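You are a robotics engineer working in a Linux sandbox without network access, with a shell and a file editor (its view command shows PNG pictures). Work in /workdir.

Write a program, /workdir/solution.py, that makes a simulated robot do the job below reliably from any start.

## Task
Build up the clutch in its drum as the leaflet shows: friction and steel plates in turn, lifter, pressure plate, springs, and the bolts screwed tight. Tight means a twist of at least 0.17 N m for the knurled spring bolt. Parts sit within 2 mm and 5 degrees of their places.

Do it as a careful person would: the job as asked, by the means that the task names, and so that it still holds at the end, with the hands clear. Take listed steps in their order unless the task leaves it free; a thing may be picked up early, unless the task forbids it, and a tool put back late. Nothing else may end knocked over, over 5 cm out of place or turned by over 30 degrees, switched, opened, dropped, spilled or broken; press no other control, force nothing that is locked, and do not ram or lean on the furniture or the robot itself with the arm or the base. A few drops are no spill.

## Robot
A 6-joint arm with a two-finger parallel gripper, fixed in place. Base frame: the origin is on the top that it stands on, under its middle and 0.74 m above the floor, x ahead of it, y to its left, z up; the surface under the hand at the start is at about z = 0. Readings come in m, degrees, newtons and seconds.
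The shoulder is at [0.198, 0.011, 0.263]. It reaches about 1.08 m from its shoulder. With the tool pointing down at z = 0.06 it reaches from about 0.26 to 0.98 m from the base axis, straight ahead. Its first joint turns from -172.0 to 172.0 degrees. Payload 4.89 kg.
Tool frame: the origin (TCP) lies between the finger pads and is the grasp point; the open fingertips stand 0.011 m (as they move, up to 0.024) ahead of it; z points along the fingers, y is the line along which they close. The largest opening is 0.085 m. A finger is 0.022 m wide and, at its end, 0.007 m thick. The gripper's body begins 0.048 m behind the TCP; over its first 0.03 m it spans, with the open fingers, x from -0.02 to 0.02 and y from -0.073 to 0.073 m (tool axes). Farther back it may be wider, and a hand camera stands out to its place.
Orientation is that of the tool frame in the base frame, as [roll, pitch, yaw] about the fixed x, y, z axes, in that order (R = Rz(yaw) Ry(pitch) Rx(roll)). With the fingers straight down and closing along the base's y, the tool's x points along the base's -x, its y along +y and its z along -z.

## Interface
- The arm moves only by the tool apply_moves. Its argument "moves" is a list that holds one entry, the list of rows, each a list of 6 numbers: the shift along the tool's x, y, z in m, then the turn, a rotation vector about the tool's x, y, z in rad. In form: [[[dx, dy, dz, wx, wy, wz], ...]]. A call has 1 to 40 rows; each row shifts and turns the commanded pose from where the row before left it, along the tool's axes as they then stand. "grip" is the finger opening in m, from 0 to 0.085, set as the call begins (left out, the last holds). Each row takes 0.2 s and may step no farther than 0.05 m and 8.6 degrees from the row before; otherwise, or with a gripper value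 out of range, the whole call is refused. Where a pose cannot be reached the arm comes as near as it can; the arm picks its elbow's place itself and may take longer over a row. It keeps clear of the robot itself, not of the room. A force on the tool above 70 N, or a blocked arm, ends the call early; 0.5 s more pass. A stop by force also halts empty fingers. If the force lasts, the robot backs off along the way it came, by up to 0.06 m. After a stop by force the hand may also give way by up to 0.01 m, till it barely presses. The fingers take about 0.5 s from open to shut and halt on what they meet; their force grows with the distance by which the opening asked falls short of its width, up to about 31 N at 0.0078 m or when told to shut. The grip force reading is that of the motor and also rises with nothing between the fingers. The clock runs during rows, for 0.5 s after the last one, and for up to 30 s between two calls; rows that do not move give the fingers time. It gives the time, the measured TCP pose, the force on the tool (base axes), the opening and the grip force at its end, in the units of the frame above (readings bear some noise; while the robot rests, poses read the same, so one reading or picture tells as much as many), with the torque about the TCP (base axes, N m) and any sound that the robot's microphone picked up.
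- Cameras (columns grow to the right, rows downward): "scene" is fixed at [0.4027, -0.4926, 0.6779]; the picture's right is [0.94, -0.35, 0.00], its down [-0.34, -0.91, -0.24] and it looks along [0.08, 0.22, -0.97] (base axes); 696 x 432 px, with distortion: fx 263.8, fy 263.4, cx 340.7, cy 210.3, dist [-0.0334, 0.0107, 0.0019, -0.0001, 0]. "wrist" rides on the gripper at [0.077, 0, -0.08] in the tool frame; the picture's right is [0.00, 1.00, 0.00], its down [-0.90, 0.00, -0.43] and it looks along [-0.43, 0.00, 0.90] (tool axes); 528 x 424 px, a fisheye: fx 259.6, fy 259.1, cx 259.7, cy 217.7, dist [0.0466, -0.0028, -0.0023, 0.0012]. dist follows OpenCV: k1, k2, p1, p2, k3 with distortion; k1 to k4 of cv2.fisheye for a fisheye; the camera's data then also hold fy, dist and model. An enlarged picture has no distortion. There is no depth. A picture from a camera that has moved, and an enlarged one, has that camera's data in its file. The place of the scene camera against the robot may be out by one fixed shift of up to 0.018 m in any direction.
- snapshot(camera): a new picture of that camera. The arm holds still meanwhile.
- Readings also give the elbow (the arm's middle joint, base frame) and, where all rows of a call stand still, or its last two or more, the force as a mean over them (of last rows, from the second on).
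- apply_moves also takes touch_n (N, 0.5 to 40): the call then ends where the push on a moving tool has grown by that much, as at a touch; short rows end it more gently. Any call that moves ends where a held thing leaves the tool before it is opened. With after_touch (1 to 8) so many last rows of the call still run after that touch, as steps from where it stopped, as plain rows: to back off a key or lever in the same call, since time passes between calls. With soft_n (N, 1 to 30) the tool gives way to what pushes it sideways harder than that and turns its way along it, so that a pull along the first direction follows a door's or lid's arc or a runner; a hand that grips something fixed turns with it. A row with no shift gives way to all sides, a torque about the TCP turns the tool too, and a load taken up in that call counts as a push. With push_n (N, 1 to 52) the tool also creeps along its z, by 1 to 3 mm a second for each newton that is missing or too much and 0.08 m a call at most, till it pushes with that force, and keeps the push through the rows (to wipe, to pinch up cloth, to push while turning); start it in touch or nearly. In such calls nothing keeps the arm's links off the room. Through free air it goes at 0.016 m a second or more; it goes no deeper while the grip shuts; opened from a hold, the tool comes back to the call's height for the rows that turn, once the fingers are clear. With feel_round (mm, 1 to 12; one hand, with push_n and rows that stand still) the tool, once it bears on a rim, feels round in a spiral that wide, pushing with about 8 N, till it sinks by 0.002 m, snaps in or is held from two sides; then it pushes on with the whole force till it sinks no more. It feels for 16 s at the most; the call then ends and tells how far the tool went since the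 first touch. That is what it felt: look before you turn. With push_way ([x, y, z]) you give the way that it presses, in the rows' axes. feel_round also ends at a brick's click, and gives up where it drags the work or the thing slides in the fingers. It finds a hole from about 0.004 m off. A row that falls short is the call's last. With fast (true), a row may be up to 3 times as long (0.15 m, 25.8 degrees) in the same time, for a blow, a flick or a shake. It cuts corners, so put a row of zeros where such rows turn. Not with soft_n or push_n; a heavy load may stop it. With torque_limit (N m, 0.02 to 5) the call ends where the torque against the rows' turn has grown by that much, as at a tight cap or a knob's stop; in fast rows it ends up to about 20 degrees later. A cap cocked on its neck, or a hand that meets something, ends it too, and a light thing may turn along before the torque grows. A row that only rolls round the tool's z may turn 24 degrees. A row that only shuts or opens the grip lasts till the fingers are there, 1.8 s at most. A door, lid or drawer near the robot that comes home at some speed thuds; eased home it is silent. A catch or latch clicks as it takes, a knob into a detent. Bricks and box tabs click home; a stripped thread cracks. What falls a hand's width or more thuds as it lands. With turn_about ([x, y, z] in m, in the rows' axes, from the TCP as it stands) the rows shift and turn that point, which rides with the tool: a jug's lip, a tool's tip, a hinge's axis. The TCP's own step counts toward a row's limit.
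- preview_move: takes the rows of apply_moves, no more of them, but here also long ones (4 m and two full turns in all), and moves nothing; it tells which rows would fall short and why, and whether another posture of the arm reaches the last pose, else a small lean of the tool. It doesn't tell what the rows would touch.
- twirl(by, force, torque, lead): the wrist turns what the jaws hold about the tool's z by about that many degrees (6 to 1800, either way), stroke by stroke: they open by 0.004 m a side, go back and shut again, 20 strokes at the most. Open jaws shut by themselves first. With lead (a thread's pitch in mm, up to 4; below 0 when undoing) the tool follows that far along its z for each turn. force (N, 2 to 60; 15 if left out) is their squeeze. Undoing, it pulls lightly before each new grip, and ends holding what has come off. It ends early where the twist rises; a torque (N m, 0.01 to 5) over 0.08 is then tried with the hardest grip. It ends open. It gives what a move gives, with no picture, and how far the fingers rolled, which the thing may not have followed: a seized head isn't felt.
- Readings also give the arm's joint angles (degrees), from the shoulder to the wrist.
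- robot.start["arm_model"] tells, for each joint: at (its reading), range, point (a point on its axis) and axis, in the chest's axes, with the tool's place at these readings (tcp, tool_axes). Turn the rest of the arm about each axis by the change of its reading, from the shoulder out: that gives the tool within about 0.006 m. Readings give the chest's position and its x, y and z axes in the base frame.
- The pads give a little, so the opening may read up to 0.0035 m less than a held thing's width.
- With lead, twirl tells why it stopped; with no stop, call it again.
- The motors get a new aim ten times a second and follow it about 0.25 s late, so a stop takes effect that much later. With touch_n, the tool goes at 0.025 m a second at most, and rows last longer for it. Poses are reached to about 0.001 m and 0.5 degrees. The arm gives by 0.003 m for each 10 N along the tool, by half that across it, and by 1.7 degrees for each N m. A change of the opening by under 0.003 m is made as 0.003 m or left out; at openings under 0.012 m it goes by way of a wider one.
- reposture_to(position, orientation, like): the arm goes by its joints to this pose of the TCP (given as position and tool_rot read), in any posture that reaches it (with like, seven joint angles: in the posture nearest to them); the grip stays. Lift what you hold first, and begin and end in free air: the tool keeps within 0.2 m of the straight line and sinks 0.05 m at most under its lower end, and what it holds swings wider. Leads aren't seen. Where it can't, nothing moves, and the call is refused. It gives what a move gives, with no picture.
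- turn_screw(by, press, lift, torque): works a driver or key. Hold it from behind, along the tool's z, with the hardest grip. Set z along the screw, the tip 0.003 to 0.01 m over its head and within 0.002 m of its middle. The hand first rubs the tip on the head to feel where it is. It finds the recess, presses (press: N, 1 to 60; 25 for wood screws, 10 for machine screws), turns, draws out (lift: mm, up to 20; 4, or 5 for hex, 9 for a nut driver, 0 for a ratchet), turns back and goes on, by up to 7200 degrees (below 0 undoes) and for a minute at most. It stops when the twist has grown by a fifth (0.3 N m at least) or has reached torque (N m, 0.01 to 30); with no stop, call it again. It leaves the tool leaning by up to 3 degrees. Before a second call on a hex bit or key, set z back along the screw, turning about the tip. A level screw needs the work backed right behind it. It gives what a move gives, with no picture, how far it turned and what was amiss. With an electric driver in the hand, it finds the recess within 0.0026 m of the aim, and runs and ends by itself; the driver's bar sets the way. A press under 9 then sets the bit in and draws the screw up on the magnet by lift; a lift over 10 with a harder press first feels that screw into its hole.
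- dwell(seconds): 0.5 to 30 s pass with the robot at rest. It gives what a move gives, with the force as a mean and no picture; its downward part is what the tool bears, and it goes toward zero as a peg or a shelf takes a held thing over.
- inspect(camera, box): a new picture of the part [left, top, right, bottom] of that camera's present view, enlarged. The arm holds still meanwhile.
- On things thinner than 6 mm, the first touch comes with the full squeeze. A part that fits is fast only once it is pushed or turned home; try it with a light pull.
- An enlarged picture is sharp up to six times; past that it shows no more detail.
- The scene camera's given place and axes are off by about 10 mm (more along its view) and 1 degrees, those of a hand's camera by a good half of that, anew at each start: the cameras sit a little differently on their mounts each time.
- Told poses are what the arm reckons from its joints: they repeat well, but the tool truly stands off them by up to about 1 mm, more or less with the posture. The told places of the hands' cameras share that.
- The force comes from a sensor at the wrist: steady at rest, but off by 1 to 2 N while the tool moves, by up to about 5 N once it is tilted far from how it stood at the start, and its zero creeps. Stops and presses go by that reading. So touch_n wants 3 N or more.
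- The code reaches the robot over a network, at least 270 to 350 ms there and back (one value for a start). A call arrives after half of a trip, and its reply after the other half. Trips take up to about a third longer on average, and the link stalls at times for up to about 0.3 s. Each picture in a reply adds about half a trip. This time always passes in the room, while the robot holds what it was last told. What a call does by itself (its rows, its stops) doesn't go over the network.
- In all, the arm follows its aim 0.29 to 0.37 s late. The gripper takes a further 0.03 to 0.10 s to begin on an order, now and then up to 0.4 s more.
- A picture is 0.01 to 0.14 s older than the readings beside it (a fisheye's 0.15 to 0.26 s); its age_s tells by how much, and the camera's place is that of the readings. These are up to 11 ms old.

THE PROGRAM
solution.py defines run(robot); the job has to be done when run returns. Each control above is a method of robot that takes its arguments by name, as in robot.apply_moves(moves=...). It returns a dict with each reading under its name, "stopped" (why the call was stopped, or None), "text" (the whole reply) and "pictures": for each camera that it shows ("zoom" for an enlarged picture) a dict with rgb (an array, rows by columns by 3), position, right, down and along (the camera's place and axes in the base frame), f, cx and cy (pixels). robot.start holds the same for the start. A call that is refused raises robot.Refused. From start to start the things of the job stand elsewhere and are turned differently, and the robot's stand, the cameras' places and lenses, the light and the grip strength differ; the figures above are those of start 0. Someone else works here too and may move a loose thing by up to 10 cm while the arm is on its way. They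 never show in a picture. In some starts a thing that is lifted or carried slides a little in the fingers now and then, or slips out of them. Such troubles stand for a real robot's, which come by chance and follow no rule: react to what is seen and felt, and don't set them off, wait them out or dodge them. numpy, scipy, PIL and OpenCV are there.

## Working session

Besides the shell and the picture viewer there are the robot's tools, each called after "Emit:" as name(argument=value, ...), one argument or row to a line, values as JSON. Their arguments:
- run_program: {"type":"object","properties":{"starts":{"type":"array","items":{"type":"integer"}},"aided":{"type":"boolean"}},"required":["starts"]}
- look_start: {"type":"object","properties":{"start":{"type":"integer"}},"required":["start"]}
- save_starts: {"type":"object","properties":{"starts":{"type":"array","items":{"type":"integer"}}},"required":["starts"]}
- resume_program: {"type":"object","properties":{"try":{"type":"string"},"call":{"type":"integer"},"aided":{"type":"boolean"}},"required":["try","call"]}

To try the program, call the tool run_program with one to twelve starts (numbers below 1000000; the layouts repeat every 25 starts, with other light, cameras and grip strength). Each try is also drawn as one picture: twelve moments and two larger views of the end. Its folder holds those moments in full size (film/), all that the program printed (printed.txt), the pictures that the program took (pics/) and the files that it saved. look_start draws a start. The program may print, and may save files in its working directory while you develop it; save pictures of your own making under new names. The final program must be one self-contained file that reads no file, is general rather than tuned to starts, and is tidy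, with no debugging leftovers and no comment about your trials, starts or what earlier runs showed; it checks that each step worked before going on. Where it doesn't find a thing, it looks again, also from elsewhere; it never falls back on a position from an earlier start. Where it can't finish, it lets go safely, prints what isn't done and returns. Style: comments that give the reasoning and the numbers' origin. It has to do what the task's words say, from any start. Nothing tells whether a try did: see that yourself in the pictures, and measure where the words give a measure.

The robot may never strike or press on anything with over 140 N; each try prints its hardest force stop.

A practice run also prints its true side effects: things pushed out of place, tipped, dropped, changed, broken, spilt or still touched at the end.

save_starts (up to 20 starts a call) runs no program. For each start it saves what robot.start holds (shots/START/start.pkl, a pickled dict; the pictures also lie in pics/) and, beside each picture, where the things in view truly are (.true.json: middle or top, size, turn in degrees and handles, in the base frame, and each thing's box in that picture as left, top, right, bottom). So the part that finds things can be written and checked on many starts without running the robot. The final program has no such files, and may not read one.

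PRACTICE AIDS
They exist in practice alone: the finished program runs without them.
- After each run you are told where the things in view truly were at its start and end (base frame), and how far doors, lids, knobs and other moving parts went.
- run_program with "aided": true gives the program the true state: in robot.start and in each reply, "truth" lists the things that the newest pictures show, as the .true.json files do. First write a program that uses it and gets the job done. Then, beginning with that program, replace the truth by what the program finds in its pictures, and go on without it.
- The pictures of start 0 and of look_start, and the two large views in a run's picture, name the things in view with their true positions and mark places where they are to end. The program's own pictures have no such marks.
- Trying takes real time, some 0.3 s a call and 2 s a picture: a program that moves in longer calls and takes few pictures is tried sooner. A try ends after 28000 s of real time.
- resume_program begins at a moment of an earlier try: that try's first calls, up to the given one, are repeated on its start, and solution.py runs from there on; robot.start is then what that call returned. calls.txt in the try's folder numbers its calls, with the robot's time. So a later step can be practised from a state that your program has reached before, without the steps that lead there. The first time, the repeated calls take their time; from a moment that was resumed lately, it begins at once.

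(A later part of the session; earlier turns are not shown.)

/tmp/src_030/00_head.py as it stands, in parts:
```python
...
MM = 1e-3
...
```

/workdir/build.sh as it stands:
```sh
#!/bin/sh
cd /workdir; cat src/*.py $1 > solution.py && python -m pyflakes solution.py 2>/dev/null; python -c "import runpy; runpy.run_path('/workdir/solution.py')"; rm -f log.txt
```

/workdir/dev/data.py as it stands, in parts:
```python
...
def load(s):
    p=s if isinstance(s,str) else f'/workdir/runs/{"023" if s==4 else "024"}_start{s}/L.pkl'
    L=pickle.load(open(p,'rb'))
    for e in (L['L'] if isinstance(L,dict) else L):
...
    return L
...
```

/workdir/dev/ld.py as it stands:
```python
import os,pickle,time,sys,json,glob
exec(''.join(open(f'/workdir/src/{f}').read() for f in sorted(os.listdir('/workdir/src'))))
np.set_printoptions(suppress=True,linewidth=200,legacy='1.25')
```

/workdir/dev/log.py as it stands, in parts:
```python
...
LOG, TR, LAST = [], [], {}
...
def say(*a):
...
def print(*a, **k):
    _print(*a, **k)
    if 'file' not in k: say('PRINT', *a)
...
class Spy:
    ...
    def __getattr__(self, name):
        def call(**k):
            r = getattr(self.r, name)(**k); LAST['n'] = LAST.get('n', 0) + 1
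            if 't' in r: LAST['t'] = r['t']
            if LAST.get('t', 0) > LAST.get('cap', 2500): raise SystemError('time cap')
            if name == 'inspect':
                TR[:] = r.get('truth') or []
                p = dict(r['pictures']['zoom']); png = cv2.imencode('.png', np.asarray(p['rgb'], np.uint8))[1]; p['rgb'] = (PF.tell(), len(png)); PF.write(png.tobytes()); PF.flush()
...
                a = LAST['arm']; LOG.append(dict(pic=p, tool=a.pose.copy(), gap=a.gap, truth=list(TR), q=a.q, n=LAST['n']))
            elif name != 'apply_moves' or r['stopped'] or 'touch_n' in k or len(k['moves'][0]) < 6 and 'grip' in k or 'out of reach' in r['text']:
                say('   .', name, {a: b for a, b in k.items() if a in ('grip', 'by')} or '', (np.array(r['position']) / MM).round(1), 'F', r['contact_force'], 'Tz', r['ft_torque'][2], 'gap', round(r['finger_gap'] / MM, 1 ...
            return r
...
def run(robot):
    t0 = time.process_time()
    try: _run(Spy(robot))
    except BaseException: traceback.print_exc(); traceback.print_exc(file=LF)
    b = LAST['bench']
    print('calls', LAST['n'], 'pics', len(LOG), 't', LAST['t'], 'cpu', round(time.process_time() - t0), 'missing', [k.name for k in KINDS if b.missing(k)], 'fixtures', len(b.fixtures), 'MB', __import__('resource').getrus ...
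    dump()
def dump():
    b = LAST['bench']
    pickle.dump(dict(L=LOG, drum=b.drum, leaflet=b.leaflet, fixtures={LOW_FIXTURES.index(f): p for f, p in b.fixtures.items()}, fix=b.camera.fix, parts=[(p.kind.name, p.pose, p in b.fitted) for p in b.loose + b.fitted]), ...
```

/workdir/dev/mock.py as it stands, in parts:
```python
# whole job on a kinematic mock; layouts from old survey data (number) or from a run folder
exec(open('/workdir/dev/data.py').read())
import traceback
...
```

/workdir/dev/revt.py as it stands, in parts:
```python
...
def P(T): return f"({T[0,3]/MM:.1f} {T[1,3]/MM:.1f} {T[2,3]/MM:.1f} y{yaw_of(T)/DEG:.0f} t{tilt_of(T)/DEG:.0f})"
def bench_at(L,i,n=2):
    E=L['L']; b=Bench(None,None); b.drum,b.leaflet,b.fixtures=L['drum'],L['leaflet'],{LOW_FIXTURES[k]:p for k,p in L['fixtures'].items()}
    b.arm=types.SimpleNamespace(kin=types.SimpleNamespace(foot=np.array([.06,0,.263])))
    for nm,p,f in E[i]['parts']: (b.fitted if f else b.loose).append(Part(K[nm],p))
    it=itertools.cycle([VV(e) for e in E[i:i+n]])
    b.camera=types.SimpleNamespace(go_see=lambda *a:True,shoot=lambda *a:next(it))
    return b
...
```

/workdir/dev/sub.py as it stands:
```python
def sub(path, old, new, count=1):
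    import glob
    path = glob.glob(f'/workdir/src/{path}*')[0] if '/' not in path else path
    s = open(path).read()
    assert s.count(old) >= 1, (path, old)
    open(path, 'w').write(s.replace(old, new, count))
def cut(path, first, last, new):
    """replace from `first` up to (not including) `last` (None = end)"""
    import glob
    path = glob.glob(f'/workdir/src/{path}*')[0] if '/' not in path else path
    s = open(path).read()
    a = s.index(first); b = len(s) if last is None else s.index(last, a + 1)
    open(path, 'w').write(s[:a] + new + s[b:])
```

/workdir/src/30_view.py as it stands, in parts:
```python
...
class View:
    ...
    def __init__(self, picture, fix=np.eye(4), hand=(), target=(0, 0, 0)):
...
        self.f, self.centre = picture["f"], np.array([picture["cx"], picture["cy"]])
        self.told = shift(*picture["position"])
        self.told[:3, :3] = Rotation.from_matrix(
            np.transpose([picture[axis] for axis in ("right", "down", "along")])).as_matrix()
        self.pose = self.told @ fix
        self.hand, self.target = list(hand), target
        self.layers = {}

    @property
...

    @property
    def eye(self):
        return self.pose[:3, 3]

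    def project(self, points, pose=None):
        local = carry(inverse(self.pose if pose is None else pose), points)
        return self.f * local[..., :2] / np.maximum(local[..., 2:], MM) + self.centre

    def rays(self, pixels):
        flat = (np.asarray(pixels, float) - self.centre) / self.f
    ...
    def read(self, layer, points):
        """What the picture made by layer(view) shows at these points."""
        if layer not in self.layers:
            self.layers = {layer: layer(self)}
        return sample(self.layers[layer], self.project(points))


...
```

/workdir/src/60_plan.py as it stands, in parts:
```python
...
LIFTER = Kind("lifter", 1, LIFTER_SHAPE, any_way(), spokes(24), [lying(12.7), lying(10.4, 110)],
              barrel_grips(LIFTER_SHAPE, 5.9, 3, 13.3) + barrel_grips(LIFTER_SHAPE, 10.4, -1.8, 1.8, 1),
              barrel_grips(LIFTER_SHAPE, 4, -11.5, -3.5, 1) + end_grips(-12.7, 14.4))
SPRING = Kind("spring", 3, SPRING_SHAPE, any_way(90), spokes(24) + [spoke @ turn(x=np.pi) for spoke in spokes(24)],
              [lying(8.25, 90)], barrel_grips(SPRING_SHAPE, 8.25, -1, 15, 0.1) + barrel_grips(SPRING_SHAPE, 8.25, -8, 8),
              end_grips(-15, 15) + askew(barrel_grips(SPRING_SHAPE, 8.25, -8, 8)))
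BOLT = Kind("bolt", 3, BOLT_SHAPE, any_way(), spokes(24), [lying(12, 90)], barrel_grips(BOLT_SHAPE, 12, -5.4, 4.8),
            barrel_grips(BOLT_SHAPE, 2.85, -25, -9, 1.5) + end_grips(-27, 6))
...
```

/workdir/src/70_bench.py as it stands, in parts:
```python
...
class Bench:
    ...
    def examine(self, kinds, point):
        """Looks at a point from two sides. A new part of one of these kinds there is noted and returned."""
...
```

```bash
cd /workdir; export OMP_NUM_THREADS=1; cat > dev/ext.py <<'EOF'
exec(open('/workdir/dev/revt.py').read())
for d in sys.argv[1:]:
    L=load(f'runs/{d}/L.pkl'); E=L['L']; i=0
    while i<len(E)-1:
        if 'examine' in E[i].get('by',[]) and 'examine' in E[i+1].get('by',[]) and np.allclose(E[i]['target'],E[i+1]['target']):
            if E[i]['radius']<0.05:
                b=bench_at(L,i); T=[t for t in E[i]['truth'] if any(k in t['name'] for k in ('bolt','spring','lifter')) and np.linalg.norm(t['centre']-E[i]['target'])<0.03]
                kinds=[LIFTER] if T and 'lifter' in T[0]['name'] else [SPRING,BOLT]
                r=b.examine(kinds,E[i]['target'])
                print(d,i,r and (r.kind.name,P(r.pose)),[(t['name'],(np.array(t['centre'])/MM).round(),t['tilt']) for t in T],flush=True)
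            i+=2
        else: i+=1
EOF
(timeout 550 python dev/holdt.py 0,0,0,0 runs/030_start7 runs/030_start15 runs/029_start3 > /tmp/h0.txt 2>&1 &); timeout 550 python dev/ext.py 030_start23 2>&1 | cut -c1-200; cat /tmp/h0.txt
```

```text
030_start23 37 ('bolt', '(187.7 -156.7 11.7 y-15 t90)') [('knurled spring bolt', array([ 178., -154.,   12.]), 90)]
030_start23 39 ('spring', '(365.0 -164.2 7.9 y11 t90)') [('clutch spring', array([ 365., -164.,    8.]), 90)]
030_start23 41 ('spring', '(383.3 -289.3 16.1 y75 t90)') [('clutch spring', array([ 383., -289.,   16.]), 90)]
030_start23 43 ('bolt', '(286.3 -41.2 11.9 y-147 t90)') [('knurled spring bolt', array([295., -35.,  12.]), 90)]
030_start23 45 ('spring', '(520.1 -151.2 8.1 y147 t90)') [('clutch spring', array([ 520., -151.,    8.]), 90)]
030_start23 47 ('bolt', '(498.4 -242.9 20.4 y-74 t90)') [('knurled spring bolt', array([ 495., -233.,   22.]), 90)]
030_start23 49 None [('knurled spring bolt', array([ 178., -154.,   12.]), 90)]
030_start23 51 None [('knurled spring bolt', array([ 178., -154.,   12.]), 90)]
030_start23 53 None []
030_start23 55 None []
030_start23 57 None []
030_start23 59 None []
030_start23 61 None []
030_start23 63 None []
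030_start23 65 None []
030_start23 67 None []
030_start23 69 None []
030_start23 118 None [('knurled spring bolt', array([ 178., -154.,   12.]), 90)]
030_start23 120 None [('knurled spring bolt', array([ 178., -154.,   12.]), 90)]
030_start23 122 None []
030_start23 124 None []
030_start23 126 None []
030_start23 128 None []
030_start23 130 None []
030_start23 132 None []
030_start23 134 None []
030_start23 136 None []
030_start23 138 None []
030_start23 152 None [('knurled spring bolt', array([ 178., -154.,   12.]), 90)]
030_start23 154 None [('knurled spring bolt', array([ 178., -154.,   12.]), 90)]
030_start23 156 None []
030_start23 158 None []
030_start23 160 None []
030_start23 162 None []
030_start23 164 None []
030_start23 166 None []
030_start23 182 ('lifter', '(350.8 -514.5 10.3 y-96 t110)') [('clutch lifter', array([ 350., -514.,   10.]), 111)]
030_start23 187 ('lifter', '(612.0 -90.8 10.3 y-0 t110)') [('clutch lifter', array([612., -91.,  10.]), 111)]
030_start23 215 None []
030_start23 219 ('bolt', '(256.8 -131.6 5.7 y-85 t179)') [('knurled spring bolt', array([ 257., -131.,   17.]), 180)]
030_start23 221 ('bolt', '(256.9 -131.3 5.0 y61 t173)') [('knurled spring bolt', array([ 257., -131.,   17.]), 180)]
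030_start23 228 ('bolt', '(550.1 -341.3 82.3 y59 t5)') [('clutch spring', array([ 550., -340.,   62.]), 180), ('knurled spring bolt', array([ 550., -341.,   93.]), 180)]
030_start23 235 ('bolt', '(592.8 -89.8 11.8 y180 t90)') [('knurled spring bolt', array([603., -90.,  12.]), 90)]
030_start23 239 None [('clutch lifter', array([ 550., -310.,   55.]), 0), ('clutch spring', array([ 524., -295.,   62.]), 180)]
030_start23 258 None [('knurled spring bolt', array([295., -35.,  12.]), 90)]
030_start23 260 None [('knurled spring bolt', array([295., -35.,  12.]), 90)]
030_start23 262 None [('clutch spring', array([ 550., -340.,   62.]), 180)]
030_start23 264 None [('clutch lifter', array([ 550., -310.,   55.]), 0), ('clutch spring', array([ 550., -340.,   62.]), 180)]
030_start23 266 None [('clutch spring', array([ 524., -295.,   62.]), 180)]
friction plate  18 lost 0 mm [0.1 0.5 0.9 1.1] deg [0.1 0.3 0.5 0.6] firm [0.77 0.86 0.89 0.89] free [0.83 0.87 0.88 0.89]
steel plate     14 lost 0 mm [0.2 0.6 0.8 1. ] deg [0.  0.2 0.4 0.5] firm [0.68 0.93 0.96 0.98] free [0.91 0.94 0.96 0.97]
lifter          6 lost 0 mm [0.1 0.2 0.4 0.5] deg [0.1 0.4 0.4 0.4] firm [0.77 0.83 0.86 0.86] free [0.63 0.69 0.72 0.72]
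pressure plate  6 lost 0 mm [0.2 0.7 1.7 2. ] deg [0.2 0.8 1.  1.1] firm [0.57 0.75 0.84 0.91] free [0.8  0.84 0.88 0.89]
spring          20 lost 0 mm [0.  0.3 0.5 1. ] deg [0.  0.2 0.3 0.5] firm [0.5  0.74 0.92 0.95] free [0.36 0.61 0.77 0.81]
bolt            26 lost 0 mm [0.  0.2 0.7 1.1] deg [0.  0.1 0.3 0.9] firm [0.45 0.83 0.94 0.98] free [0.31 0.69 0.8  0.83]
```

```bash
cd /workdir; cat > /tmp/e.py <<'EOF'
exec(open('/workdir/dev/sub.py').read())
sub('30', '        self.rgb = np.asarray(picture["rgb"], np.float32)\n', '        self.pixels = np.asarray(picture["rgb"], np.uint8)\n')
sub('30', '''    @property
    def eye(self):''', '''    @property
    def rgb(self):
        return self.pixels.astype(np.float32)

    @property
    def eye(self):''')
p='/workdir/dev/log.py'
sub(p, "p['rgb'] = cv2.imencode('.png', np.asarray(p['rgb'], np.uint8))[1]", "png = cv2.imencode('.png', np.asarray(p['rgb'], np.uint8))[1]; p['rgb'] = (PF.tell(), len(png)); PF.write(png.tobytes()); PF.flush()\n                if len(LOG) % 20 == 19: dump()")
sub(p, "LF = open('log.txt', 'w')", "LF, PF = open('log.txt', 'w'), open('png.bin', 'wb')")
sub(p, "    pickle.dump(dict(L=LOG", "    dump()\ndef dump():\n    b = LAST['bench']\n    pickle.dump(dict(L=LOG")
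sub(p, "'fixtures', len(b.fixtures))", "'fixtures', len(b.fixtures), 'MB', __import__('resource').getrusage(0).ru_maxrss // 1000)")
sub('/workdir/dev/data.py', "    for e in (L['L'] if isinstance(L,dict) else L): e['pic']['rgb']=cv2.imdecode(e['pic']['rgb'],1)", """    for e in (L['L'] if isinstance(L,dict) else L):
        r=e['pic']['rgb']
        if isinstance(r,tuple): r=np.fromfile(p.replace('L.pkl','png.bin'),np.uint8,r[1],offset=r[0])
        e['pic']['rgb']=cv2.imdecode(r,1)""")
EOF
python /tmp/e.py; grep -n "\.rgb" src/*.py | head -20; ./build.sh dev/log.py; rm -f png.bin; df -h /workdir | tail -1; du -sh runs; ls -la runs/030_start7 | head; ls runs/030_start7/pics | head -5; free -m
```

```text
src/30_view.py:57:        return ((pixels > 3) & (pixels < np.array(self.rgb.shape[1::-1]) - 4)).all(-1)
src/30_view.py:61:        clear = np.ones(self.rgb.shape[:2], np.uint8)
src/30_view.py:100:    return np.moveaxis(view.rgb + offset, -1, 0)
src/30_view.py:130:    brightness = view.rgb.mean(-1)
src/30_view.py:135:    return greyness(view) * ramp(view.rgb.mean(-1), 80, 115)
src/30_view.py:148:    return np.sqrt(view.rgb + 6) / 4.5
/dev/vda        252G  3.9G   78G   5% /
2.4G	runs
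total 46552
drwxr-xr-x  4 agent agent     4096 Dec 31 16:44 .
drwxr-xr-x 54 agent agent     4096 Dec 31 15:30 ..
-rw-r--r--  1 agent agent 45771017 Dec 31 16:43 L.pkl
-rw-r--r--  1 agent agent    15859 Jan  1  1970 calls.txt
drwxr-xr-x  2 agent agent     4096 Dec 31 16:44 film
-rw-r--r--  1 agent agent  1693848 Jan  1  1970 film.png
-rw-r--r--  1 agent agent    35444 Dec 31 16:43 log.txt
drwxr-xr-x  2 agent agent    12288 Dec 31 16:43 pics
-rw-r--r--  1 agent agent      106 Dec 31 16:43 printed.txt
000_scene.json
000_scene.png
000_wrist.json
000_wrist.png
002_zoom.json
               total        used        free      shared  buff/cache   available
Mem:            3984         410        3420          13         380        3574
Swap:              0           0           0
```

```bash
cd /workdir; sed -i 's/self\.rgb\.shape/self.pixels.shape/' src/30_view.py; grep -n "pixels" src/30_view.py | head -20; sed -i 's/self\.pixels/self.image/g' src/30_view.py; ./build.sh dev/log.py; rm -f png.bin; head -40 src/00_head.py; OMP_NUM_THREADS=1 timeout 300 python dev/holdt.py 0,0,0,0 runs/030_start7
```

```text
20:        self.pixels = np.asarray(picture["rgb"], np.uint8)
31:        return self.pixels.astype(np.float32)
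41:    def rays(self, pixels):
42:        flat = (np.asarray(pixels, float) - self.centre) / self.f
45:    def hit(self, pixels, height):
46:        """Where the pixels' rays meet the level plane at that height."""
47:        rays = self.rays(pixels)
56:        pixels = self.project(points)
57:        return ((pixels > 3) & (pixels < np.array(self.pixels.shape[1::-1]) - 4)).all(-1)
61:        clear = np.ones(self.pixels.shape[:2], np.uint8)
77:def sample(image, pixels, way=cv2.INTER_LINEAR, border=cv2.BORDER_REPLICATE):
78:    grid = np.asarray(pixels, np.float32).clip(-3e4, 3e4)
"""Builds up the clutch in its drum.

Order (from the leaflet): friction, steel, friction, steel, friction plate, lifter, pressure
plate, three springs, three bolts.

Lengths are in metres and angles in radians unless a name or comment says otherwise. A pose is a
4 x 4 matrix in the base frame. Sizes of the parts and of the hand were measured in enlarged
pictures; where things stand is found anew from the cameras at every start.
"""
import itertools
from collections import namedtuple
from contextlib import suppress
from functools import lru_cache

import cv2
import numpy as np
from scipy import ndimage
from scipy.optimize import least_squares
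from scipy.spatial.transform import Rotation

MM = 1e-3
DEG = np.pi / 180
UP = np.array([0.0, 0.0, 1.0])


class Trouble(Exception):
    """A step did not work out; whoever catches it may look again and retry."""


class Slipped(Trouble):
    """The robot felt the held part leave the fingers."""


# ------------------------------------------------------------------------------------ geometry

def unit(v):
    v = np.asarray(v, float)
    return v / np.maximum(np.linalg.norm(v, axis=-1, keepdims=True), 1e-12)


friction plate  6 lost 0 mm [0.2 0.6 1.  1.1] deg [0.2 0.4 0.6 0.6] firm [0.8  0.84 0.88 0.89] free [0.84 0.87 0.88 0.89]
steel plate     6 lost 0 mm [0.3 0.5 0.7 0.8] deg [0.  0.2 0.3 0.4] firm [0.81 0.92 0.96 0.98] free [0.91 0.93 0.96 0.96]
lifter          2 lost 0 mm [0.2 0.3 0.3 0.3] deg [0.4 0.4 0.4 0.4] firm [0.8  0.82 0.84 0.84] free [0.65 0.67 0.69 0.7 ]
pressure plate  2 lost 0 mm [0.8 1.4 1.9 2. ] deg [0.7 0.8 0.9 0.9] firm [0.73 0.74 0.75 0.75] free [0.8  0.81 0.81 0.81]
spring          6 lost 0 mm [0.  0.2 0.7 1. ] deg [0.1 0.2 0.3 0.3] firm [0.5  0.75 0.85 0.9 ] free [0.36 0.59 0.73 0.76]
bolt            8 lost 0 mm [0.1 0.2 0.5 0.9] deg [0.  0.1 0.2 0.3] firm [0.45 0.62 0.81 0.85] free [0.31 0.52 0.67 0.7 ]
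```

Emit:
run_program(
  starts=[50,51,52,55,60,61,62,64,66,67,68,69],
  aided=true,
)

```text
start 50: the program ran to its end; ended at 2367 s after 797 calls; force stops 0; side effects: none; picture: runs/031_start50/film.png
truly, at the start (base frame, m): friction plate middle [0.733, -0.192, 0.016], turned -168.0 degrees; steel plate middle [0.9, -0.155, 0.015], turned -157.0 degrees; friction plate middle [0.769, -0.356, 0.016], turned -146.0 degrees; steel plate middle [0.935, -0.32, 0.015], turned -135.0 degrees; friction plate middle [0.3, -0.379, 0.016], turned -136.0 degrees; clutch lifter middle [0.544, -0.401, 0.01], turned 163.0 degrees; pressure plate middle [0.108, -0.376, 0.016], turned -176.0 degrees; clutch spring middle [0.054, -0.249, 0.008], turned 79.0 degrees; clutch spring middle [0.29, -0.04, 0.008], turned -142.0 degrees; clutch spring middle [0.279, -0.264, 0.008], turned -134.0 degrees; knurled spring bolt middle [0.497, -0.102, 0.012], turned 83.0 degrees; knurled spring bolt middle [0.166, -0.153, 0.02], turned -124.0 degrees; knurled spring bolt middle [0.397, -0.192, 0.012], turned -87.0 degrees; small parts stand middle [0.242, -0.185, 0.015], turned -177.0 degrees
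truly, at the end (base frame, m): friction plate middle [0.5, -0.261, 0.042], turned 0.0 degrees; friction plate middle [0.5, -0.26, 0.052], turned 45.0 degrees; friction plate middle [0.5, -0.26, 0.047], turned -135.0 degrees; clutch lifter middle [0.5, -0.26, 0.055], turned -146.0 degrees; pressure plate middle [0.5, -0.26, 0.06], turned 60.0 degrees; clutch spring middle [0.474, -0.245, 0.061], turned -161.0 degrees; clutch spring middle [0.5, -0.29, 0.061], turned -57.0 degrees; clutch spring middle [0.526, -0.245, 0.061], turned -178.0 degrees; knurled spring bolt middle [0.526, -0.245, 0.072], turned -8.0 degrees; knurled spring bolt middle [0.5, -0.29, 0.072], turned 72.0 degrees; knurled spring bolt middle [0.474, -0.245, 0.072], turned -150.0 degrees; leaflet middle [0.516, -0.578, 0.133], turned 180.0 degrees; ribbed drip mat middle [0.302, -0.378, 0.007], turned -179.0 degrees; ribbed drip mat middle [0.834, -0.256, 0.007], turned -168.0 degrees; small parts stand middle [0.242, -0.185, 0.015], turned -177.0 degrees
Setback: the part left the fingers.
Setback: the part left the fingers.
Setback: the part left the fingers.
Setback: a bolt is not in its place.
Setback: the hand snagged on its way out.
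Setback: the part left the fingers.
The clutch is built up and its bolts are tight.
calls 797 pics 161 t 2367.3 cpu 256 missing [] fixtures 3 MB 192

start 51: the program ran to its end; ended at 1921 s after 634 calls; force stops 0; side effects: none; picture: runs/031_start51/film.png
truly, at the start (base frame, m): friction plate middle [0.747, -0.251, 0.016], turned -161.0 degrees; steel plate middle [0.908, -0.196, 0.015], turned -150.0 degrees; friction plate middle [0.802, -0.41, 0.016], turned -139.0 degrees; steel plate middle [0.963, -0.354, 0.015], turned -128.0 degrees; friction plate middle [0.35, -0.429, 0.016], turned -136.0 degrees; clutch lifter middle [0.547, -0.461, 0.014], turned 13.0 degrees; pressure plate middle [0.152, -0.477, 0.016], turned 159.0 degrees; clutch spring middle [0.244, -0.331, 0.008], turned 105.0 degrees; clutch spring middle [0.179, -0.33, 0.008], turned 103.0 degrees; clutch spring middle [0.503, -0.117, 0.008], turned -131.0 degrees; knurled spring bolt middle [0.28, -0.273, 0.02], turned 55.0 degrees; knurled spring bolt middle [0.425, -0.232, 0.012], turned 167.0 degrees; knurled spring bolt middle [0.189, -0.251, 0.02], turned 151.0 degrees; small parts stand middle [0.295, -0.25, 0.015], turned -180.0 degrees; ribbed drip mat middle [0.35, -0.429, 0.007], turned 180.0 degrees
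truly, at the end (base frame, m): friction plate middle [0.55, -0.309, 0.042], turned 0.0 degrees; friction plate middle [0.55, -0.309, 0.052], turned 90.0 degrees; steel plate middle [0.55, -0.309, 0.05], turned 0.0 degrees; friction plate middle [0.55, -0.309, 0.047], turned -135.0 degrees; clutch lifter middle [0.55, -0.31, 0.055], turned 131.0 degrees; pressure plate middle [0.55, -0.31, 0.06], turned -60.0 degrees; clutch spring middle [0.55, -0.34, 0.061], turned 155.0 degrees; clutch spring middle [0.525, -0.295, 0.061], turned -113.0 degrees; clutch spring middle [0.577, -0.295, 0.061], turned -60.0 degrees; knurled spring bolt middle [0.55, -0.34, 0.071], turned -159.0 degrees; knurled spring bolt middle [0.576, -0.295, 0.071], turned 61.0 degrees; knurled spring bolt middle [0.524, -0.295, 0.071], turned -112.0 degrees; leaflet middle [0.543, -0.625, 0.133], turned 180.0 degrees; ribbed drip mat middle [0.35, -0.429, 0.007], turned 180.0 degrees; ribbed drip mat middle [0.855, -0.303, 0.007], turned -161.0 degrees; small parts stand middle [0.294, -0.25, 0.015], turned -180.0 degrees
The clutch is built up and its bolts are tight.
calls 634 pics 125 t 1921.3 cpu 171 missing [] fixtures 3 MB 196

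start 52: the program ran to its end; ended at 1713 s after 570 calls; force stops 0; side effects: none; picture: runs/031_start52/film.png
truly, at the start (base frame, m): friction plate middle [0.739, -0.148, 0.016], turned -178.0 degrees; steel plate middle [0.909, -0.141, 0.015], turned -167.0 degrees; friction plate middle [0.746, -0.315, 0.016], turned -156.0 degrees; steel plate middle [0.916, -0.309, 0.015], turned -145.0 degrees; friction plate middle [0.337, -0.422, 0.016], turned -133.0 degrees; clutch lifter middle [0.181, -0.174, 0.014], turned 175.0 degrees; pressure plate middle [0.079, -0.455, 0.016], turned 9.0 degrees; clutch spring middle [0.196, -0.404, 0.008], turned 27.0 degrees; clutch spring middle [0.565, -0.443, 0.008], turned -47.0 degrees; clutch spring middle [0.55, -0.17, 0.008], turned 30.0 degrees; knurled spring bolt middle [0.38, -0.273, 0.02], turned 132.0 degrees; knurled spring bolt middle [0.425, -0.135, 0.012], turned 29.0 degrees; knurled spring bolt middle [0.176, -0.279, 0.02], turned 161.0 degrees; leaflet middle [0.55, -0.624, 0.133], turned 180.0 degrees; ribbed drip mat middle [0.337, -0.422, 0.007], turned -177.0 degrees
truly, at the end (base frame, m): friction plate middle [0.55, -0.31, 0.052], turned 0.0 degrees; friction plate middle [0.55, -0.31, 0.047], turned 45.0 degrees; steel plate middle [0.55, -0.31, 0.05], turned 45.0 degrees; friction plate middle [0.55, -0.31, 0.042], turned -135.0 degrees; clutch lifter middle [0.55, -0.31, 0.055], turned -67.0 degrees; pressure plate middle [0.55, -0.309, 0.06], turned -60.0 degrees; clutch spring middle [0.576, -0.295, 0.061], turned -75.0 degrees; clutch spring middle [0.524, -0.295, 0.061], turned 106.0 degrees; clutch spring middle [0.55, -0.339, 0.061], turned 170.0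 degrees; knurled spring bolt middle [0.576, -0.295, 0.071], turned 170.0 degrees; knurled spring bolt middle [0.524, -0.295, 0.071], turned 134.0 degrees; knurled spring bolt middle [0.55, -0.34, 0.072], turned 81.0 degrees; leaflet middle [0.55, -0.624, 0.133], turned 180.0 degrees; ribbed drip mat middle [0.337, -0.422, 0.007], turned -177.0 degrees; ribbed drip mat middle [0.827, -0.228, 0.007], turned -178.0 degrees; small parts stand middle [0.28, -0.256, 0.015], turned -179.0 degrees
Setback: a bolt is not where it was seen.
The clutch is built up and its bolts are tight.
calls 570 pics 122 t 1712.9 cpu 141 missing [] fixtures 3 MB 192

start 55: the program ran to its end; ended at 2018 s after 631 calls; force stops 0; side effects: none; picture: runs/031_start55/film.png
truly, at the start (base frame, m): friction plate middle [0.137, 0.745, 0.016], turned -102.0 degrees; steel plate middle [0.174, 0.911, 0.015], turned -91.0 degrees; friction plate middle [0.301, 0.709, 0.016], turned -80.0 degrees; steel plate middle [0.338, 0.875, 0.015], turned -69.0 degrees; friction plate middle [0.364, 0.283, 0.016], turned -49.0 degrees; clutch lifter middle [0.417, 0.397, 0.01], turned -153.0 degrees; pressure plate middle [0.403, 0.032, 0.016], turned 156.0 degrees; clutch spring middle [0.405, 0.506, 0.008], turned 138.0 degrees; clutch spring middle [0.064, 0.315, 0.008], turned -133.0 degrees; clutch spring middle [0.094, 0.491, 0.008], turned 30.0 degrees; knurled spring bolt middle [0.396, 0.42, 0.012], turned 129.0 degrees; knurled spring bolt middle [0.098, 0.143, 0.012], turned 132.0 degrees; knurled spring bolt middle [0.231, 0.305, 0.021], turned -31.0 degrees; leaflet middle [0.574, 0.5, 0.133], turned -90.0 degrees; ribbed drip mat middle [0.364, 0.283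, 0.007], turned -93.0 degrees; small parts stand middle [0.2, 0.245, 0.015], turned -90.0 degrees
truly, at the end (base frame, m): friction plate middle [0.26, 0.5, 0.052], turned 90.0 degrees; steel plate middle [0.261, 0.5, 0.05], turned -90.0 degrees; friction plate middle [0.261, 0.5, 0.042], turned 135.0 degrees; friction plate middle [0.26, 0.5, 0.047], turned 135.0 degrees; clutch lifter middle [0.26, 0.5, 0.055], turned -148.0 degrees; pressure plate middle [0.26, 0.501, 0.06], turned 150.0 degrees; clutch spring middle [0.244, 0.474, 0.061], turned 120.0 degrees; clutch spring middle [0.245, 0.526, 0.061], turned -150.0 degrees; clutch spring middle [0.29, 0.5, 0.061], turned -110.0 degrees; knurled spring bolt middle [0.29, 0.5, 0.071], turned -25.0 degrees; knurled spring bolt middle [0.245, 0.474, 0.071], turned 95.0 degrees; knurled spring bolt middle [0.245, 0.526, 0.071], turned 126.0 degrees; leaflet middle [0.574, 0.5, 0.133], turned -90.0 degrees; ribbed drip mat middle [0.237, 0.81, 0.007], turned -102.0 degrees; ribbed drip mat middle [0.364, 0.283, 0.007], turned -93.0 degrees; small parts stand middle [0.2, 0.245, 0.015], turned -90.0 degrees
Setback: a bolt is not where it was seen.
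Setback: the part left the fingers.
The clutch is built up and its bolts are tight.
calls 631 pics 139 t 2017.5 cpu 198 missing [] fixtures 3 MB 196

start 60: the program ran to its end; ended at 109 s after 35 calls; force stops 0; side effects: none; picture: runs/031_start60/film.png
truly, at the start (base frame, m): friction plate middle [0.254, -0.229, 0.016], turned -85.0 degrees; steel plate middle [0.238, -0.06, 0.015], turned -74.0 degrees; friction plate middle [0.421, -0.213, 0.016], turned -63.0 degrees; steel plate middle [0.405, -0.044, 0.015], turned -52.0 degrees; friction plate middle [0.429, -0.65, 0.016], turned -46.0 degrees; clutch lifter middle [0.487, -0.653, 0.031], turned -174.0 degrees; pressure plate middle [0.537, -0.87, 0.016], turned -38.0 degrees; clutch spring middle [0.178, -0.737, 0.008], turned 38.0 degrees; clutch spring middle [0.169, -0.506, 0.008], turned -41.0 degrees; clutch spring middle [0.322, -0.715, 0.008], turned 168.0 degrees; knurled spring bolt middle [0.122, -0.661, 0.012], turned -30.0 degrees; knurled spring bolt middle [0.192, -0.855, 0.012], turned -85.0 degrees; knurled spring bolt middle [0.266, -0.761, 0.02], turned 145.0 degrees; small parts stand middle [0.249, -0.685, 0.015], turned -88.0 degrees
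truly, at the end (base frame, m): friction plate middle [0.254, -0.229, 0.016], turned -85.0 degrees; steel plate middle [0.238, -0.06, 0.015], turned -74.0 degrees; friction plate middle [0.421, -0.213, 0.016], turned -63.0 degrees; steel plate middle [0.405, -0.044, 0.015], turned -52.0 degrees; friction plate middle [0.429, -0.65, 0.016], turned -46.0 degrees; clutch lifter middle [0.487, -0.653, 0.031], turned -174.0 degrees; pressure plate middle [0.537, -0.87, 0.016], turned -38.0 degrees; clutch spring middle [0.178, -0.737, 0.008], turned 38.0 degrees; clutch spring middle [0.169, -0.506, 0.008], turned -41.0 degrees; clutch spring middle [0.322, -0.715, 0.008], turned 168.0 degrees; knurled spring bolt middle [0.122, -0.661, 0.012], turned -30.0 degrees; knurled spring bolt middle [0.192, -0.855, 0.012], turned -85.0 degrees; knurled spring bolt middle [0.266, -0.761, 0.02], turned 145.0 degrees
Stopped: the arm fell short of a pose.
Not done: all of the clutch.
calls 35 pics 18 t 108.7 cpu 17 missing ['friction plate', 'steel plate', 'pressure plate', 'spring', 'bolt', 'lifter'] fixtures 0 MB 177

start 61: the program ran to its end; ended at 1929 s after 645 calls; force stops 0; side effects: none; picture: runs/031_start61/film.png
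truly, at the start (base frame, m): friction plate middle [0.395, -0.031, 0.016], turned -46.0 degrees; steel plate middle [0.276, 0.091, 0.015], turned -35.0 degrees; friction plate middle [0.515, 0.086, 0.016], turned -24.0 degrees; steel plate middle [0.397, 0.208, 0.015], turned -13.0 degrees; friction plate middle [0.803, -0.2, 0.016], turned -3.0 degrees; clutch lifter middle [0.354, -0.125, 0.014], turned 90.0 degrees; pressure plate middle [0.902, -0.479, 0.016], turned 98.0 degrees; clutch spring middle [0.776, -0.396, 0.016], turned -110.0 degrees; clutch spring middle [0.947, -0.127, 0.008], turned 111.0 degrees; clutch spring middle [0.432, -0.369, 0.008], turned 79.0 degrees; knurled spring bolt middle [0.533, -0.267, 0.012], turned 53.0 degrees; knurled spring bolt middle [0.446, -0.257, 0.012], turned -30.0 degrees; knurled spring bolt middle [0.465, -0.319, 0.012], turned -106.0 degrees; ribbed drip mat middle [0.396, 0.088, 0.007], turned -46.0 degrees
truly, at the end (base frame, m): friction plate middle [0.573, -0.134, 0.052], turned -45.0 degrees; friction plate middle [0.573, -0.134, 0.042], turned 0.0 degrees; steel plate middle [0.573, -0.134, 0.045], turned 0.0 degrees; friction plate middle [0.572, -0.134, 0.047], turned 0.0 degrees; clutch lifter middle [0.572, -0.134, 0.055], turned -169.0 degrees; pressure plate middle [0.572, -0.134, 0.06], turned -165.0 degrees; clutch spring middle [0.58, -0.163, 0.061], turned -164.0 degrees; clutch spring middle [0.543, -0.126, 0.061], turned 29.0 degrees; clutch spring middle [0.594, -0.113, 0.061], turned -88.0 degrees; knurled spring bolt middle [0.544, -0.126, 0.071], turned 165.0 degrees; knurled spring bolt middle [0.581, -0.163, 0.071], turned -135.0 degrees; knurled spring bolt middle [0.594,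 -0.113, 0.071], turned 180.0 degrees; ribbed drip mat middle [0.803, -0.2, 0.007], turned -47.0 degrees; small parts stand middle [0.711, -0.357, 0.015], turned -45.0 degrees; leaflet middle [0.795, 0.088, 0.133], turned -45.0 degrees; ribbed drip mat middle [0.396, 0.088, 0.007], turned -46.0 degrees
The clutch is built up and its bolts are tight.
calls 645 pics 129 t 1928.8 cpu 159 missing [] fixtures 3 MB 196

start 62: the program ran to its end; ended at 1777 s after 577 calls; force stops 0; side effects: none; picture: runs/031_start62/film.png
truly, at the start (base frame, m): friction plate middle [0.39, -0.108, 0.016], turned -41.0 degrees; steel plate middle [0.261, 0.002, 0.015], turned -30.0 degrees; friction plate middle [0.499, 0.019, 0.016], turned -19.0 degrees; steel plate middle [0.37, 0.13, 0.015], turned -8.0 degrees; friction plate middle [0.834, -0.227, 0.016], turned -1.0 degrees; clutch lifter middle [0.763, -0.36, 0.022], turned -3.0 degrees; pressure plate middle [0.964, -0.485, 0.016], turned 115.0 degrees; clutch spring middle [0.565, -0.319, 0.008], turned -103.0 degrees; clutch spring middle [0.796, -0.595, 0.008], turned 177.0 degrees; clutch spring middle [0.718, -0.296, 0.016], turned 121.0 degrees; knurled spring bolt middle [0.45, -0.24, 0.012], turned -114.0 degrees; knurled spring bolt middle [0.72, -0.556, 0.012], turned 63.0 degrees; knurled spring bolt middle [0.525, -0.486, 0.012], turned 43.0 degrees; ribbed drip mat middle [0.38, 0.011, 0.007], turned -41.0 degrees; leaflet middle [0.83, 0.052, 0.133], turned -45.0 degrees
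truly, at the end (base frame, m): friction plate middle [0.608, -0.169, 0.052], turned -45.0 degrees; steel plate middle [0.608, -0.17, 0.05], turned 135.0 degrees; friction plate middle [0.608, -0.169, 0.042], turned 0.0 degrees; friction plate middle [0.608, -0.17, 0.047], turned -90.0 degrees; clutch lifter middle [0.609, -0.169, 0.055], turned 178.0 degrees; pressure plate middle [0.608, -0.169, 0.06], turned -165.0 degrees; clutch spring middle [0.579, -0.161, 0.061], turned -61.0 degrees; clutch spring middle [0.616, -0.198, 0.061], turned 165.0 degrees; clutch spring middle [0.629, -0.148, 0.061], turned 136.0 degrees; knurled spring bolt middle [0.579, -0.162, 0.071], turned 127.0 degrees; knurled spring bolt middle [0.616, -0.198, 0.071], turned -169.0 degrees; knurled spring bolt middle [0.629, -0.148, 0.071], turned 86.0 degrees; ribbed drip mat middle [0.834, -0.227, 0.007], turned -45.0 degrees; small parts stand middle [0.746, -0.392, 0.015], turned -45.0 degrees; leaflet middle [0.83, 0.052, 0.133], turned -45.0 degrees; ribbed drip mat middle [0.38, 0.011, 0.007], turned -41.0 degrees
The clutch is built up and its bolts are tight.
calls 577 pics 128 t 1776.4 cpu 149 missing [] fixtures 3 MB 201

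start 64: the program ran to its end; ended at 1874 s after 596 calls; force stops 0; side effects: none; picture: runs/031_start64/film.png
truly, at the start (base frame, m): friction plate middle [0.364, 0.004, 0.016], turned -48.0 degrees; steel plate middle [0.249, 0.13, 0.015], turned -37.0 degrees; friction plate middle [0.488, 0.118, 0.016], turned -26.0 degrees; steel plate middle [0.373, 0.243, 0.015], turned -15.0 degrees; friction plate middle [0.788, -0.206, 0.016], turned -3.0 degrees; clutch lifter middle [0.62, -0.428, 0.014], turned 25.0 degrees; pressure plate middle [1.039, -0.256, 0.016], turned -178.0 degrees; clutch spring middle [0.656, -0.157, 0.018], turned 145.0 degrees; clutch spring middle [0.563, -0.232, 0.018], turned 93.0 degrees; clutch spring middle [0.805, -0.404, 0.016], turned -9.0 degrees; knurled spring bolt middle [0.846, -0.45, 0.012], turned 69.0 degrees; knurled spring bolt middle [0.557, -0.469, 0.012], turned -147.0 degrees; knurled spring bolt middle [0.646, -0.574, 0.012], turned 70.0 degrees; ribbed drip mat middle [0.788, -0.206, 0.007], turned -47.0 degrees; small parts stand middle [0.706, -0.358, 0.015], turned -45.0 degrees; leaflet middle [0.795, 0.088, 0.133], turned -45.0 degrees
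truly, at the end (base frame, m): friction plate middle [0.573, -0.134, 0.052], turned 135.0 degrees; steel plate middle [0.572, -0.134, 0.05], turned 135.0 degrees; friction plate middle [0.572, -0.134, 0.042], turned 0.0 degrees; steel plate middle [0.573, -0.133, 0.045], turned 0.0 degrees; friction plate middle [0.573, -0.134, 0.047], turned 0.0 degrees; clutch lifter middle [0.573, -0.134, 0.055], turned 11.0 degrees; pressure plate middle [0.572, -0.134, 0.06], turned 75.0 degrees; clutch spring middle [0.58, -0.163, 0.061], turned -167.0 degrees; clutch spring middle [0.544, -0.126, 0.061], turned -132.0 degrees; clutch spring middle [0.594, -0.113, 0.061], turned -47.0 degrees; knurled spring bolt middle [0.581, -0.163, 0.071], turned -142.0 degrees; knurled spring bolt middle [0.594, -0.113, 0.072], turned -155.0 degrees; knurled spring bolt middle [0.544, -0.126, 0.072], turned -173.0 degrees; ribbed drip mat middle [0.788, -0.206, 0.007], turned -47.0 degrees; small parts stand middle [0.706, -0.358, 0.015], turned -45.0 degrees; leaflet middle [0.795, 0.088, 0.133], turned -45.0 degrees
The clutch is built up and its bolts are tight.
calls 596 pics 126 t 1873.6 cpu 202 missing [] fixtures 3 MB 201

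start 66: the program ran to its end; ended at 1998 s after 649 calls; force stops 0; side effects: none; picture: runs/031_start66/film.png
truly, at the start (base frame, m): friction plate middle [0.828, -0.158, 0.016], turned 179.0 degrees; steel plate middle [0.998, -0.162, 0.015], turned -170.0 degrees; friction plate middle [0.824, -0.326, 0.016], turned -159.0 degrees; steel plate middle [0.994, -0.33, 0.015], turned -148.0 degrees; friction plate middle [0.387, -0.373, 0.016], turned -141.0 degrees; clutch lifter middle [0.702, -0.197, 0.014], turned 38.0 degrees; pressure plate middle [0.151, -0.453, 0.016], turned 23.0 degrees; clutch spring middle [0.371, -0.247, 0.016], turned 65.0 degrees; clutch spring middle [0.641, -0.378, 0.008], turned -97.0 degrees; clutch spring middle [0.425, -0.16, 0.016], turned -149.0 degrees; knurled spring bolt middle [0.261, -0.202, 0.02], turned -159.0 degrees; knurled spring bolt middle [0.202, -0.173, 0.012], turned 41.0 degrees; knurled spring bolt middle [0.329, -0.08, 0.012], turned 95.0 degrees; ribbed drip mat middle [0.387, -0.373, 0.007], turned 175.0 degrees; small parts stand middle [0.369, -0.202, 0.015], turned 176.0 degrees
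truly, at the end (base frame, m): friction plate middle [0.6, -0.26, 0.042], turned 0.0 degrees; steel plate middle [0.6, -0.26, 0.05], turned 0.0 degrees; friction plate middle [0.6, -0.26, 0.052], turned 90.0 degrees; steel plate middle [0.601, -0.26, 0.045], turned 0.0 degrees; friction plate middle [0.6, -0.259, 0.047], turned 45.0 degrees; clutch lifter middle [0.6, -0.26, 0.055], turned 124.0 degrees; pressure plate middle [0.6, -0.259, 0.06], turned 180.0 degrees; clutch spring middle [0.6, -0.289, 0.061], turned -178.0 degrees; clutch spring middle [0.626, -0.244, 0.061], turned 120.0 degrees; clutch spring middle [0.574, -0.245, 0.061], turned 58.0 degrees; knurled spring bolt middle [0.626, -0.245, 0.071], turned -69.0 degrees; knurled spring bolt middle [0.574, -0.245, 0.071], turned 94.0 degrees; knurled spring bolt middle [0.6, -0.29, 0.072], turned 71.0 degrees; leaflet middle [0.6, -0.574, 0.133], turned 180.0 degrees; ribbed drip mat middle [0.911, -0.244, 0.007], turned 179.0 degrees; ribbed drip mat middle [0.387, -0.373, 0.007], turned 175.0 degrees
The clutch is built up and its bolts are tight.
calls 649 pics 135 t 1997.5 cpu 155 missing [] fixtures 3 MB 206

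start 67: the program ran to its end; ended at 2011 s after 651 calls; force stops 0; side effects: none; picture: runs/031_start67/film.png
truly, at the start (base frame, m): friction plate middle [0.683, 0.388, 0.016], turned -125.0 degrees; steel plate middle [0.78, 0.527, 0.015], turned -114.0 degrees; friction plate middle [0.82, 0.291, 0.016], turned -103.0 degrees; steel plate middle [0.918, 0.431, 0.015], turned -92.0 degrees; friction plate middle [0.551, -0.056, 0.016], turned -91.0 degrees; clutch lifter middle [0.366, 0.153, 0.014], turned -8.0 degrees; pressure plate middle [0.407, -0.227, 0.016], turned -43.0 degrees; clutch spring middle [0.413, -0.107, 0.008], turned 40.0 degrees; clutch spring middle [0.528, 0.046, 0.008], turned 132.0 degrees; clutch spring middle [0.525, 0.144, 0.018], turned 45.0 degrees; knurled spring bolt middle [0.266, 0.148, 0.012], turned -158.0 degrees; knurled spring bolt middle [0.318, 0.109, 0.012], turned -62.0 degrees; knurled spring bolt middle [0.41, 0.026, 0.02], turned -147.0 degrees; ribbed drip mat middle [0.551, -0.056, 0.007], turned -135.0 degrees; small parts stand middle [0.385, 0.032, 0.015], turned -135.0 degrees; leaflet middle [0.83, -0.052, 0.133], turned -135.0 degrees
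truly, at the end (base frame, m): friction plate middle [0.608, 0.17, 0.042], turned 45.0 degrees; friction plate middle [0.608, 0.17, 0.047], turned 90.0 degrees; steel plate middle [0.609, 0.17, 0.05], turned 45.0 degrees; friction plate middle [0.609, 0.17, 0.052], turned -90.0 degrees; clutch lifter middle [0.608, 0.17, 0.055], turned 92.0 degrees; pressure plate middle [0.609, 0.17, 0.06], turned 105.0 degrees; clutch spring middle [0.63, 0.149, 0.061], turned -156.0 degrees; clutch spring middle [0.616, 0.2, 0.061], turned 95.0 degrees; clutch spring middle [0.579, 0.163, 0.061], turned -30.0 degrees; knurled spring bolt middle [0.616, 0.199, 0.071], turned -178.0 degrees; knurled spring bolt middle [0.579, 0.162, 0.071], turned 73.0 degrees; knurled spring bolt middle [0.629, 0.149, 0.071], turned -115.0 degrees; leaflet middle [0.83, -0.052, 0.133], turned -135.0 degrees; ribbed drip mat middle [0.551, -0.056, 0.007], turned -135.0 degrees; ribbed drip mat middle [0.8, 0.409, 0.007], turned -125.0 degrees; small parts stand middle [0.385, 0.032, 0.015], turned -135.0 degrees
The clutch is built up and its bolts are tight.
calls 651 pics 139 t 2010.4 cpu 179 missing [] fixtures 3 MB 205

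start 68: the program ran to its end; ended at 1905 s after 609 calls; force stops 0; side effects: none; picture: runs/031_start68/film.png
truly, at the start (base frame, m): friction plate middle [0.191, 0.722, 0.016], turned -109.0 degrees; steel plate middle [0.247, 0.883, 0.015], turned -98.0 degrees; friction plate middle [0.35, 0.667, 0.016], turned -87.0 degrees; steel plate middle [0.406, 0.828, 0.015], turned -76.0 degrees; friction plate middle [0.429, 0.25, 0.016], turned -46.0 degrees; clutch lifter middle [0.279, 0.334, 0.01], turned 122.0 degrees; pressure plate middle [0.472, -0.042, 0.016], turned 169.0 degrees; clutch spring middle [0.218, 0.483, 0.015], turned -76.0 degrees; clutch spring middle [0.144, 0.341, 0.008], turned -6.0 degrees; clutch spring middle [0.117, 0.536, 0.008], turned -87.0 degrees; knurled spring bolt middle [0.356, 0.085, 0.012], turned -61.0 degrees; knurled spring bolt middle [0.084, 0.181, 0.012], turned -27.0 degrees; knurled spring bolt middle [0.462, 0.106, 0.012], turned 165.0 degrees; small parts stand middle [0.246, 0.182, 0.015], turned -93.0 degrees; ribbed drip mat middle [0.429, 0.25, 0.007], turned -90.0 degrees
truly, at the end (base frame, m): friction plate middle [0.31, 0.45, 0.042], turned 90.0 degrees; steel plate middle [0.31, 0.45, 0.045], turned 90.0 degrees; friction plate middle [0.31, 0.45, 0.052], turned 135.0 degrees; steel plate middle [0.309, 0.45, 0.05], turned 135.0 degrees; friction plate middle [0.309, 0.45, 0.047], turned -45.0 degrees; clutch lifter middle [0.31, 0.45, 0.055], turned -11.0 degrees; pressure plate middle [0.31, 0.451, 0.06], turned 150.0 degrees; clutch spring middle [0.295, 0.425, 0.061], turned 48.0 degrees; clutch spring middle [0.295, 0.476, 0.061], turned 30.0 degrees; clutch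 spring middle [0.34, 0.451, 0.061], turned 93.0 degrees; knurled spring bolt middle [0.295, 0.476, 0.071], turned 134.0 degrees; knurled spring bolt middle [0.34, 0.45, 0.071], turned 138.0 degrees; knurled spring bolt middle [0.295, 0.424, 0.071], turned -148.0 degrees; leaflet middle [0.628, 0.431, 0.133], turned -90.0 degrees; ribbed drip mat middle [0.299, 0.775, 0.007], turned -109.0 degrees; ribbed drip mat middle [0.429, 0.25, 0.007], turned -90.0 degrees
Setback: a bolt is not where it was seen.
The clutch is built up and its bolts are tight.
calls 609 pics 136 t 1904.9 cpu 212 missing [] fixtures 3 MB 188

start 69: the program ran to its end; ended at 1754 s after 567 calls; force stops 0; side effects: none; picture: runs/031_start69/film.png
truly, at the start (base frame, m): friction plate middle [0.223, 0.236, 0.016], turned -3.0 degrees; steel plate middle [0.053, 0.246, 0.015], turned 8.0 degrees; friction plate middle [0.233, 0.404, 0.016], turned 19.0 degrees; steel plate middle [0.063, 0.414, 0.015], turned 30.0 degrees; friction plate middle [0.643, 0.419, 0.016], turned 46.0 degrees; clutch lifter middle [0.549, 0.341, 0.014], turned -122.0 degrees; pressure plate middle [0.916, 0.347, 0.016], turned -91.0 degrees; clutch spring middle [0.404, 0.451, 0.008], turned -59.0 degrees; clutch spring middle [0.41, 0.138, 0.008], turned -76.0 degrees; clutch spring middle [0.728, 0.164, 0.008], turned -11.0 degrees; knurled spring bolt middle [0.595, 0.258, 0.02], turned -113.0 degrees; knurled spring bolt middle [0.691, 0.076, 0.012], turned -87.0 degrees; knurled spring bolt middle [0.689, 0.284, 0.02], turned -23.0 degrees
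truly, at the end (base frame, m): friction plate middle [0.45, 0.31, 0.052], turned 180.0 degrees; steel plate middle [0.45, 0.31, 0.05], turned 180.0 degrees; friction plate middle [0.45, 0.31, 0.042], turned 45.0 degrees; steel plate middle [0.45, 0.31, 0.045], turned 45.0 degrees; friction plate middle [0.45, 0.31, 0.047], turned 45.0 degrees; clutch lifter middle [0.45, 0.31, 0.055], turned -29.0 degrees; pressure plate middle [0.45, 0.31, 0.06], turned 120.0 degrees; clutch spring middle [0.476, 0.295, 0.061], turned -124.0 degrees; clutch spring middle [0.423, 0.295, 0.061], turned -106.0 degrees; clutch spring middle [0.449, 0.34, 0.061], turned 180.0 degrees; knurled spring bolt middle [0.476, 0.295, 0.072], turned -119.0 degrees; knurled spring bolt middle [0.424, 0.295, 0.072], turned 53.0 degrees; knurled spring bolt middle [0.45, 0.34, 0.072], turned 76.0 degrees; ribbed drip mat middle [0.643, 0.419, 0.007], turned 2.0 degrees; small parts stand middle [0.704, 0.251, 0.015], turned 0.0 degrees; leaflet middle [0.45, 0.624, 0.133], turned 0.0 degrees
The clutch is built up and its bolts are tight.
calls 567 pics 118 t 1753.8 cpu 126 missing [] fixtures 3 MB 189
```

```bash
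cd /workdir; cat runs/031_start60/log.txt | cut -c1-220; tail -12 runs/031_start60/calls.txt | cut -c1-400
```

```text
0 c0 p-1 > find_drum
109 c35 p17    . apply_moves {'grip': 0.085} [134.2 189.9 260.6] F [0.0, 0.0, -0.2] Tz 0.01 gap 85.3  ['out of reach, approached as far as the arm can']
109 c35 p17 PRINT Stopped: the arm fell short of a pose.
109 c35 p17 > stand_clear
109 c35 p17 PRINT Not done: all of the clutch.
109 c35 p17 PRINT calls 35 pics 18 t 108.7 cpu 17 missing ['friction plate', 'steel plate', 'pressure plate', 'spring', 'bolt', 'lifter'] fixtures 0 MB 177
24 59.2 s apply_moves
25 59.6 s inspect
26 74.6 s apply_moves
27 79.8 s apply_moves
28 80.2 s inspect
29 88.2 s apply_moves
30 88.6 s inspect
31 95.2 s apply_moves
32 95.6 s inspect
33 100.0 s apply_moves
34 100.4 s inspect
35 108.7 s apply_moves
```

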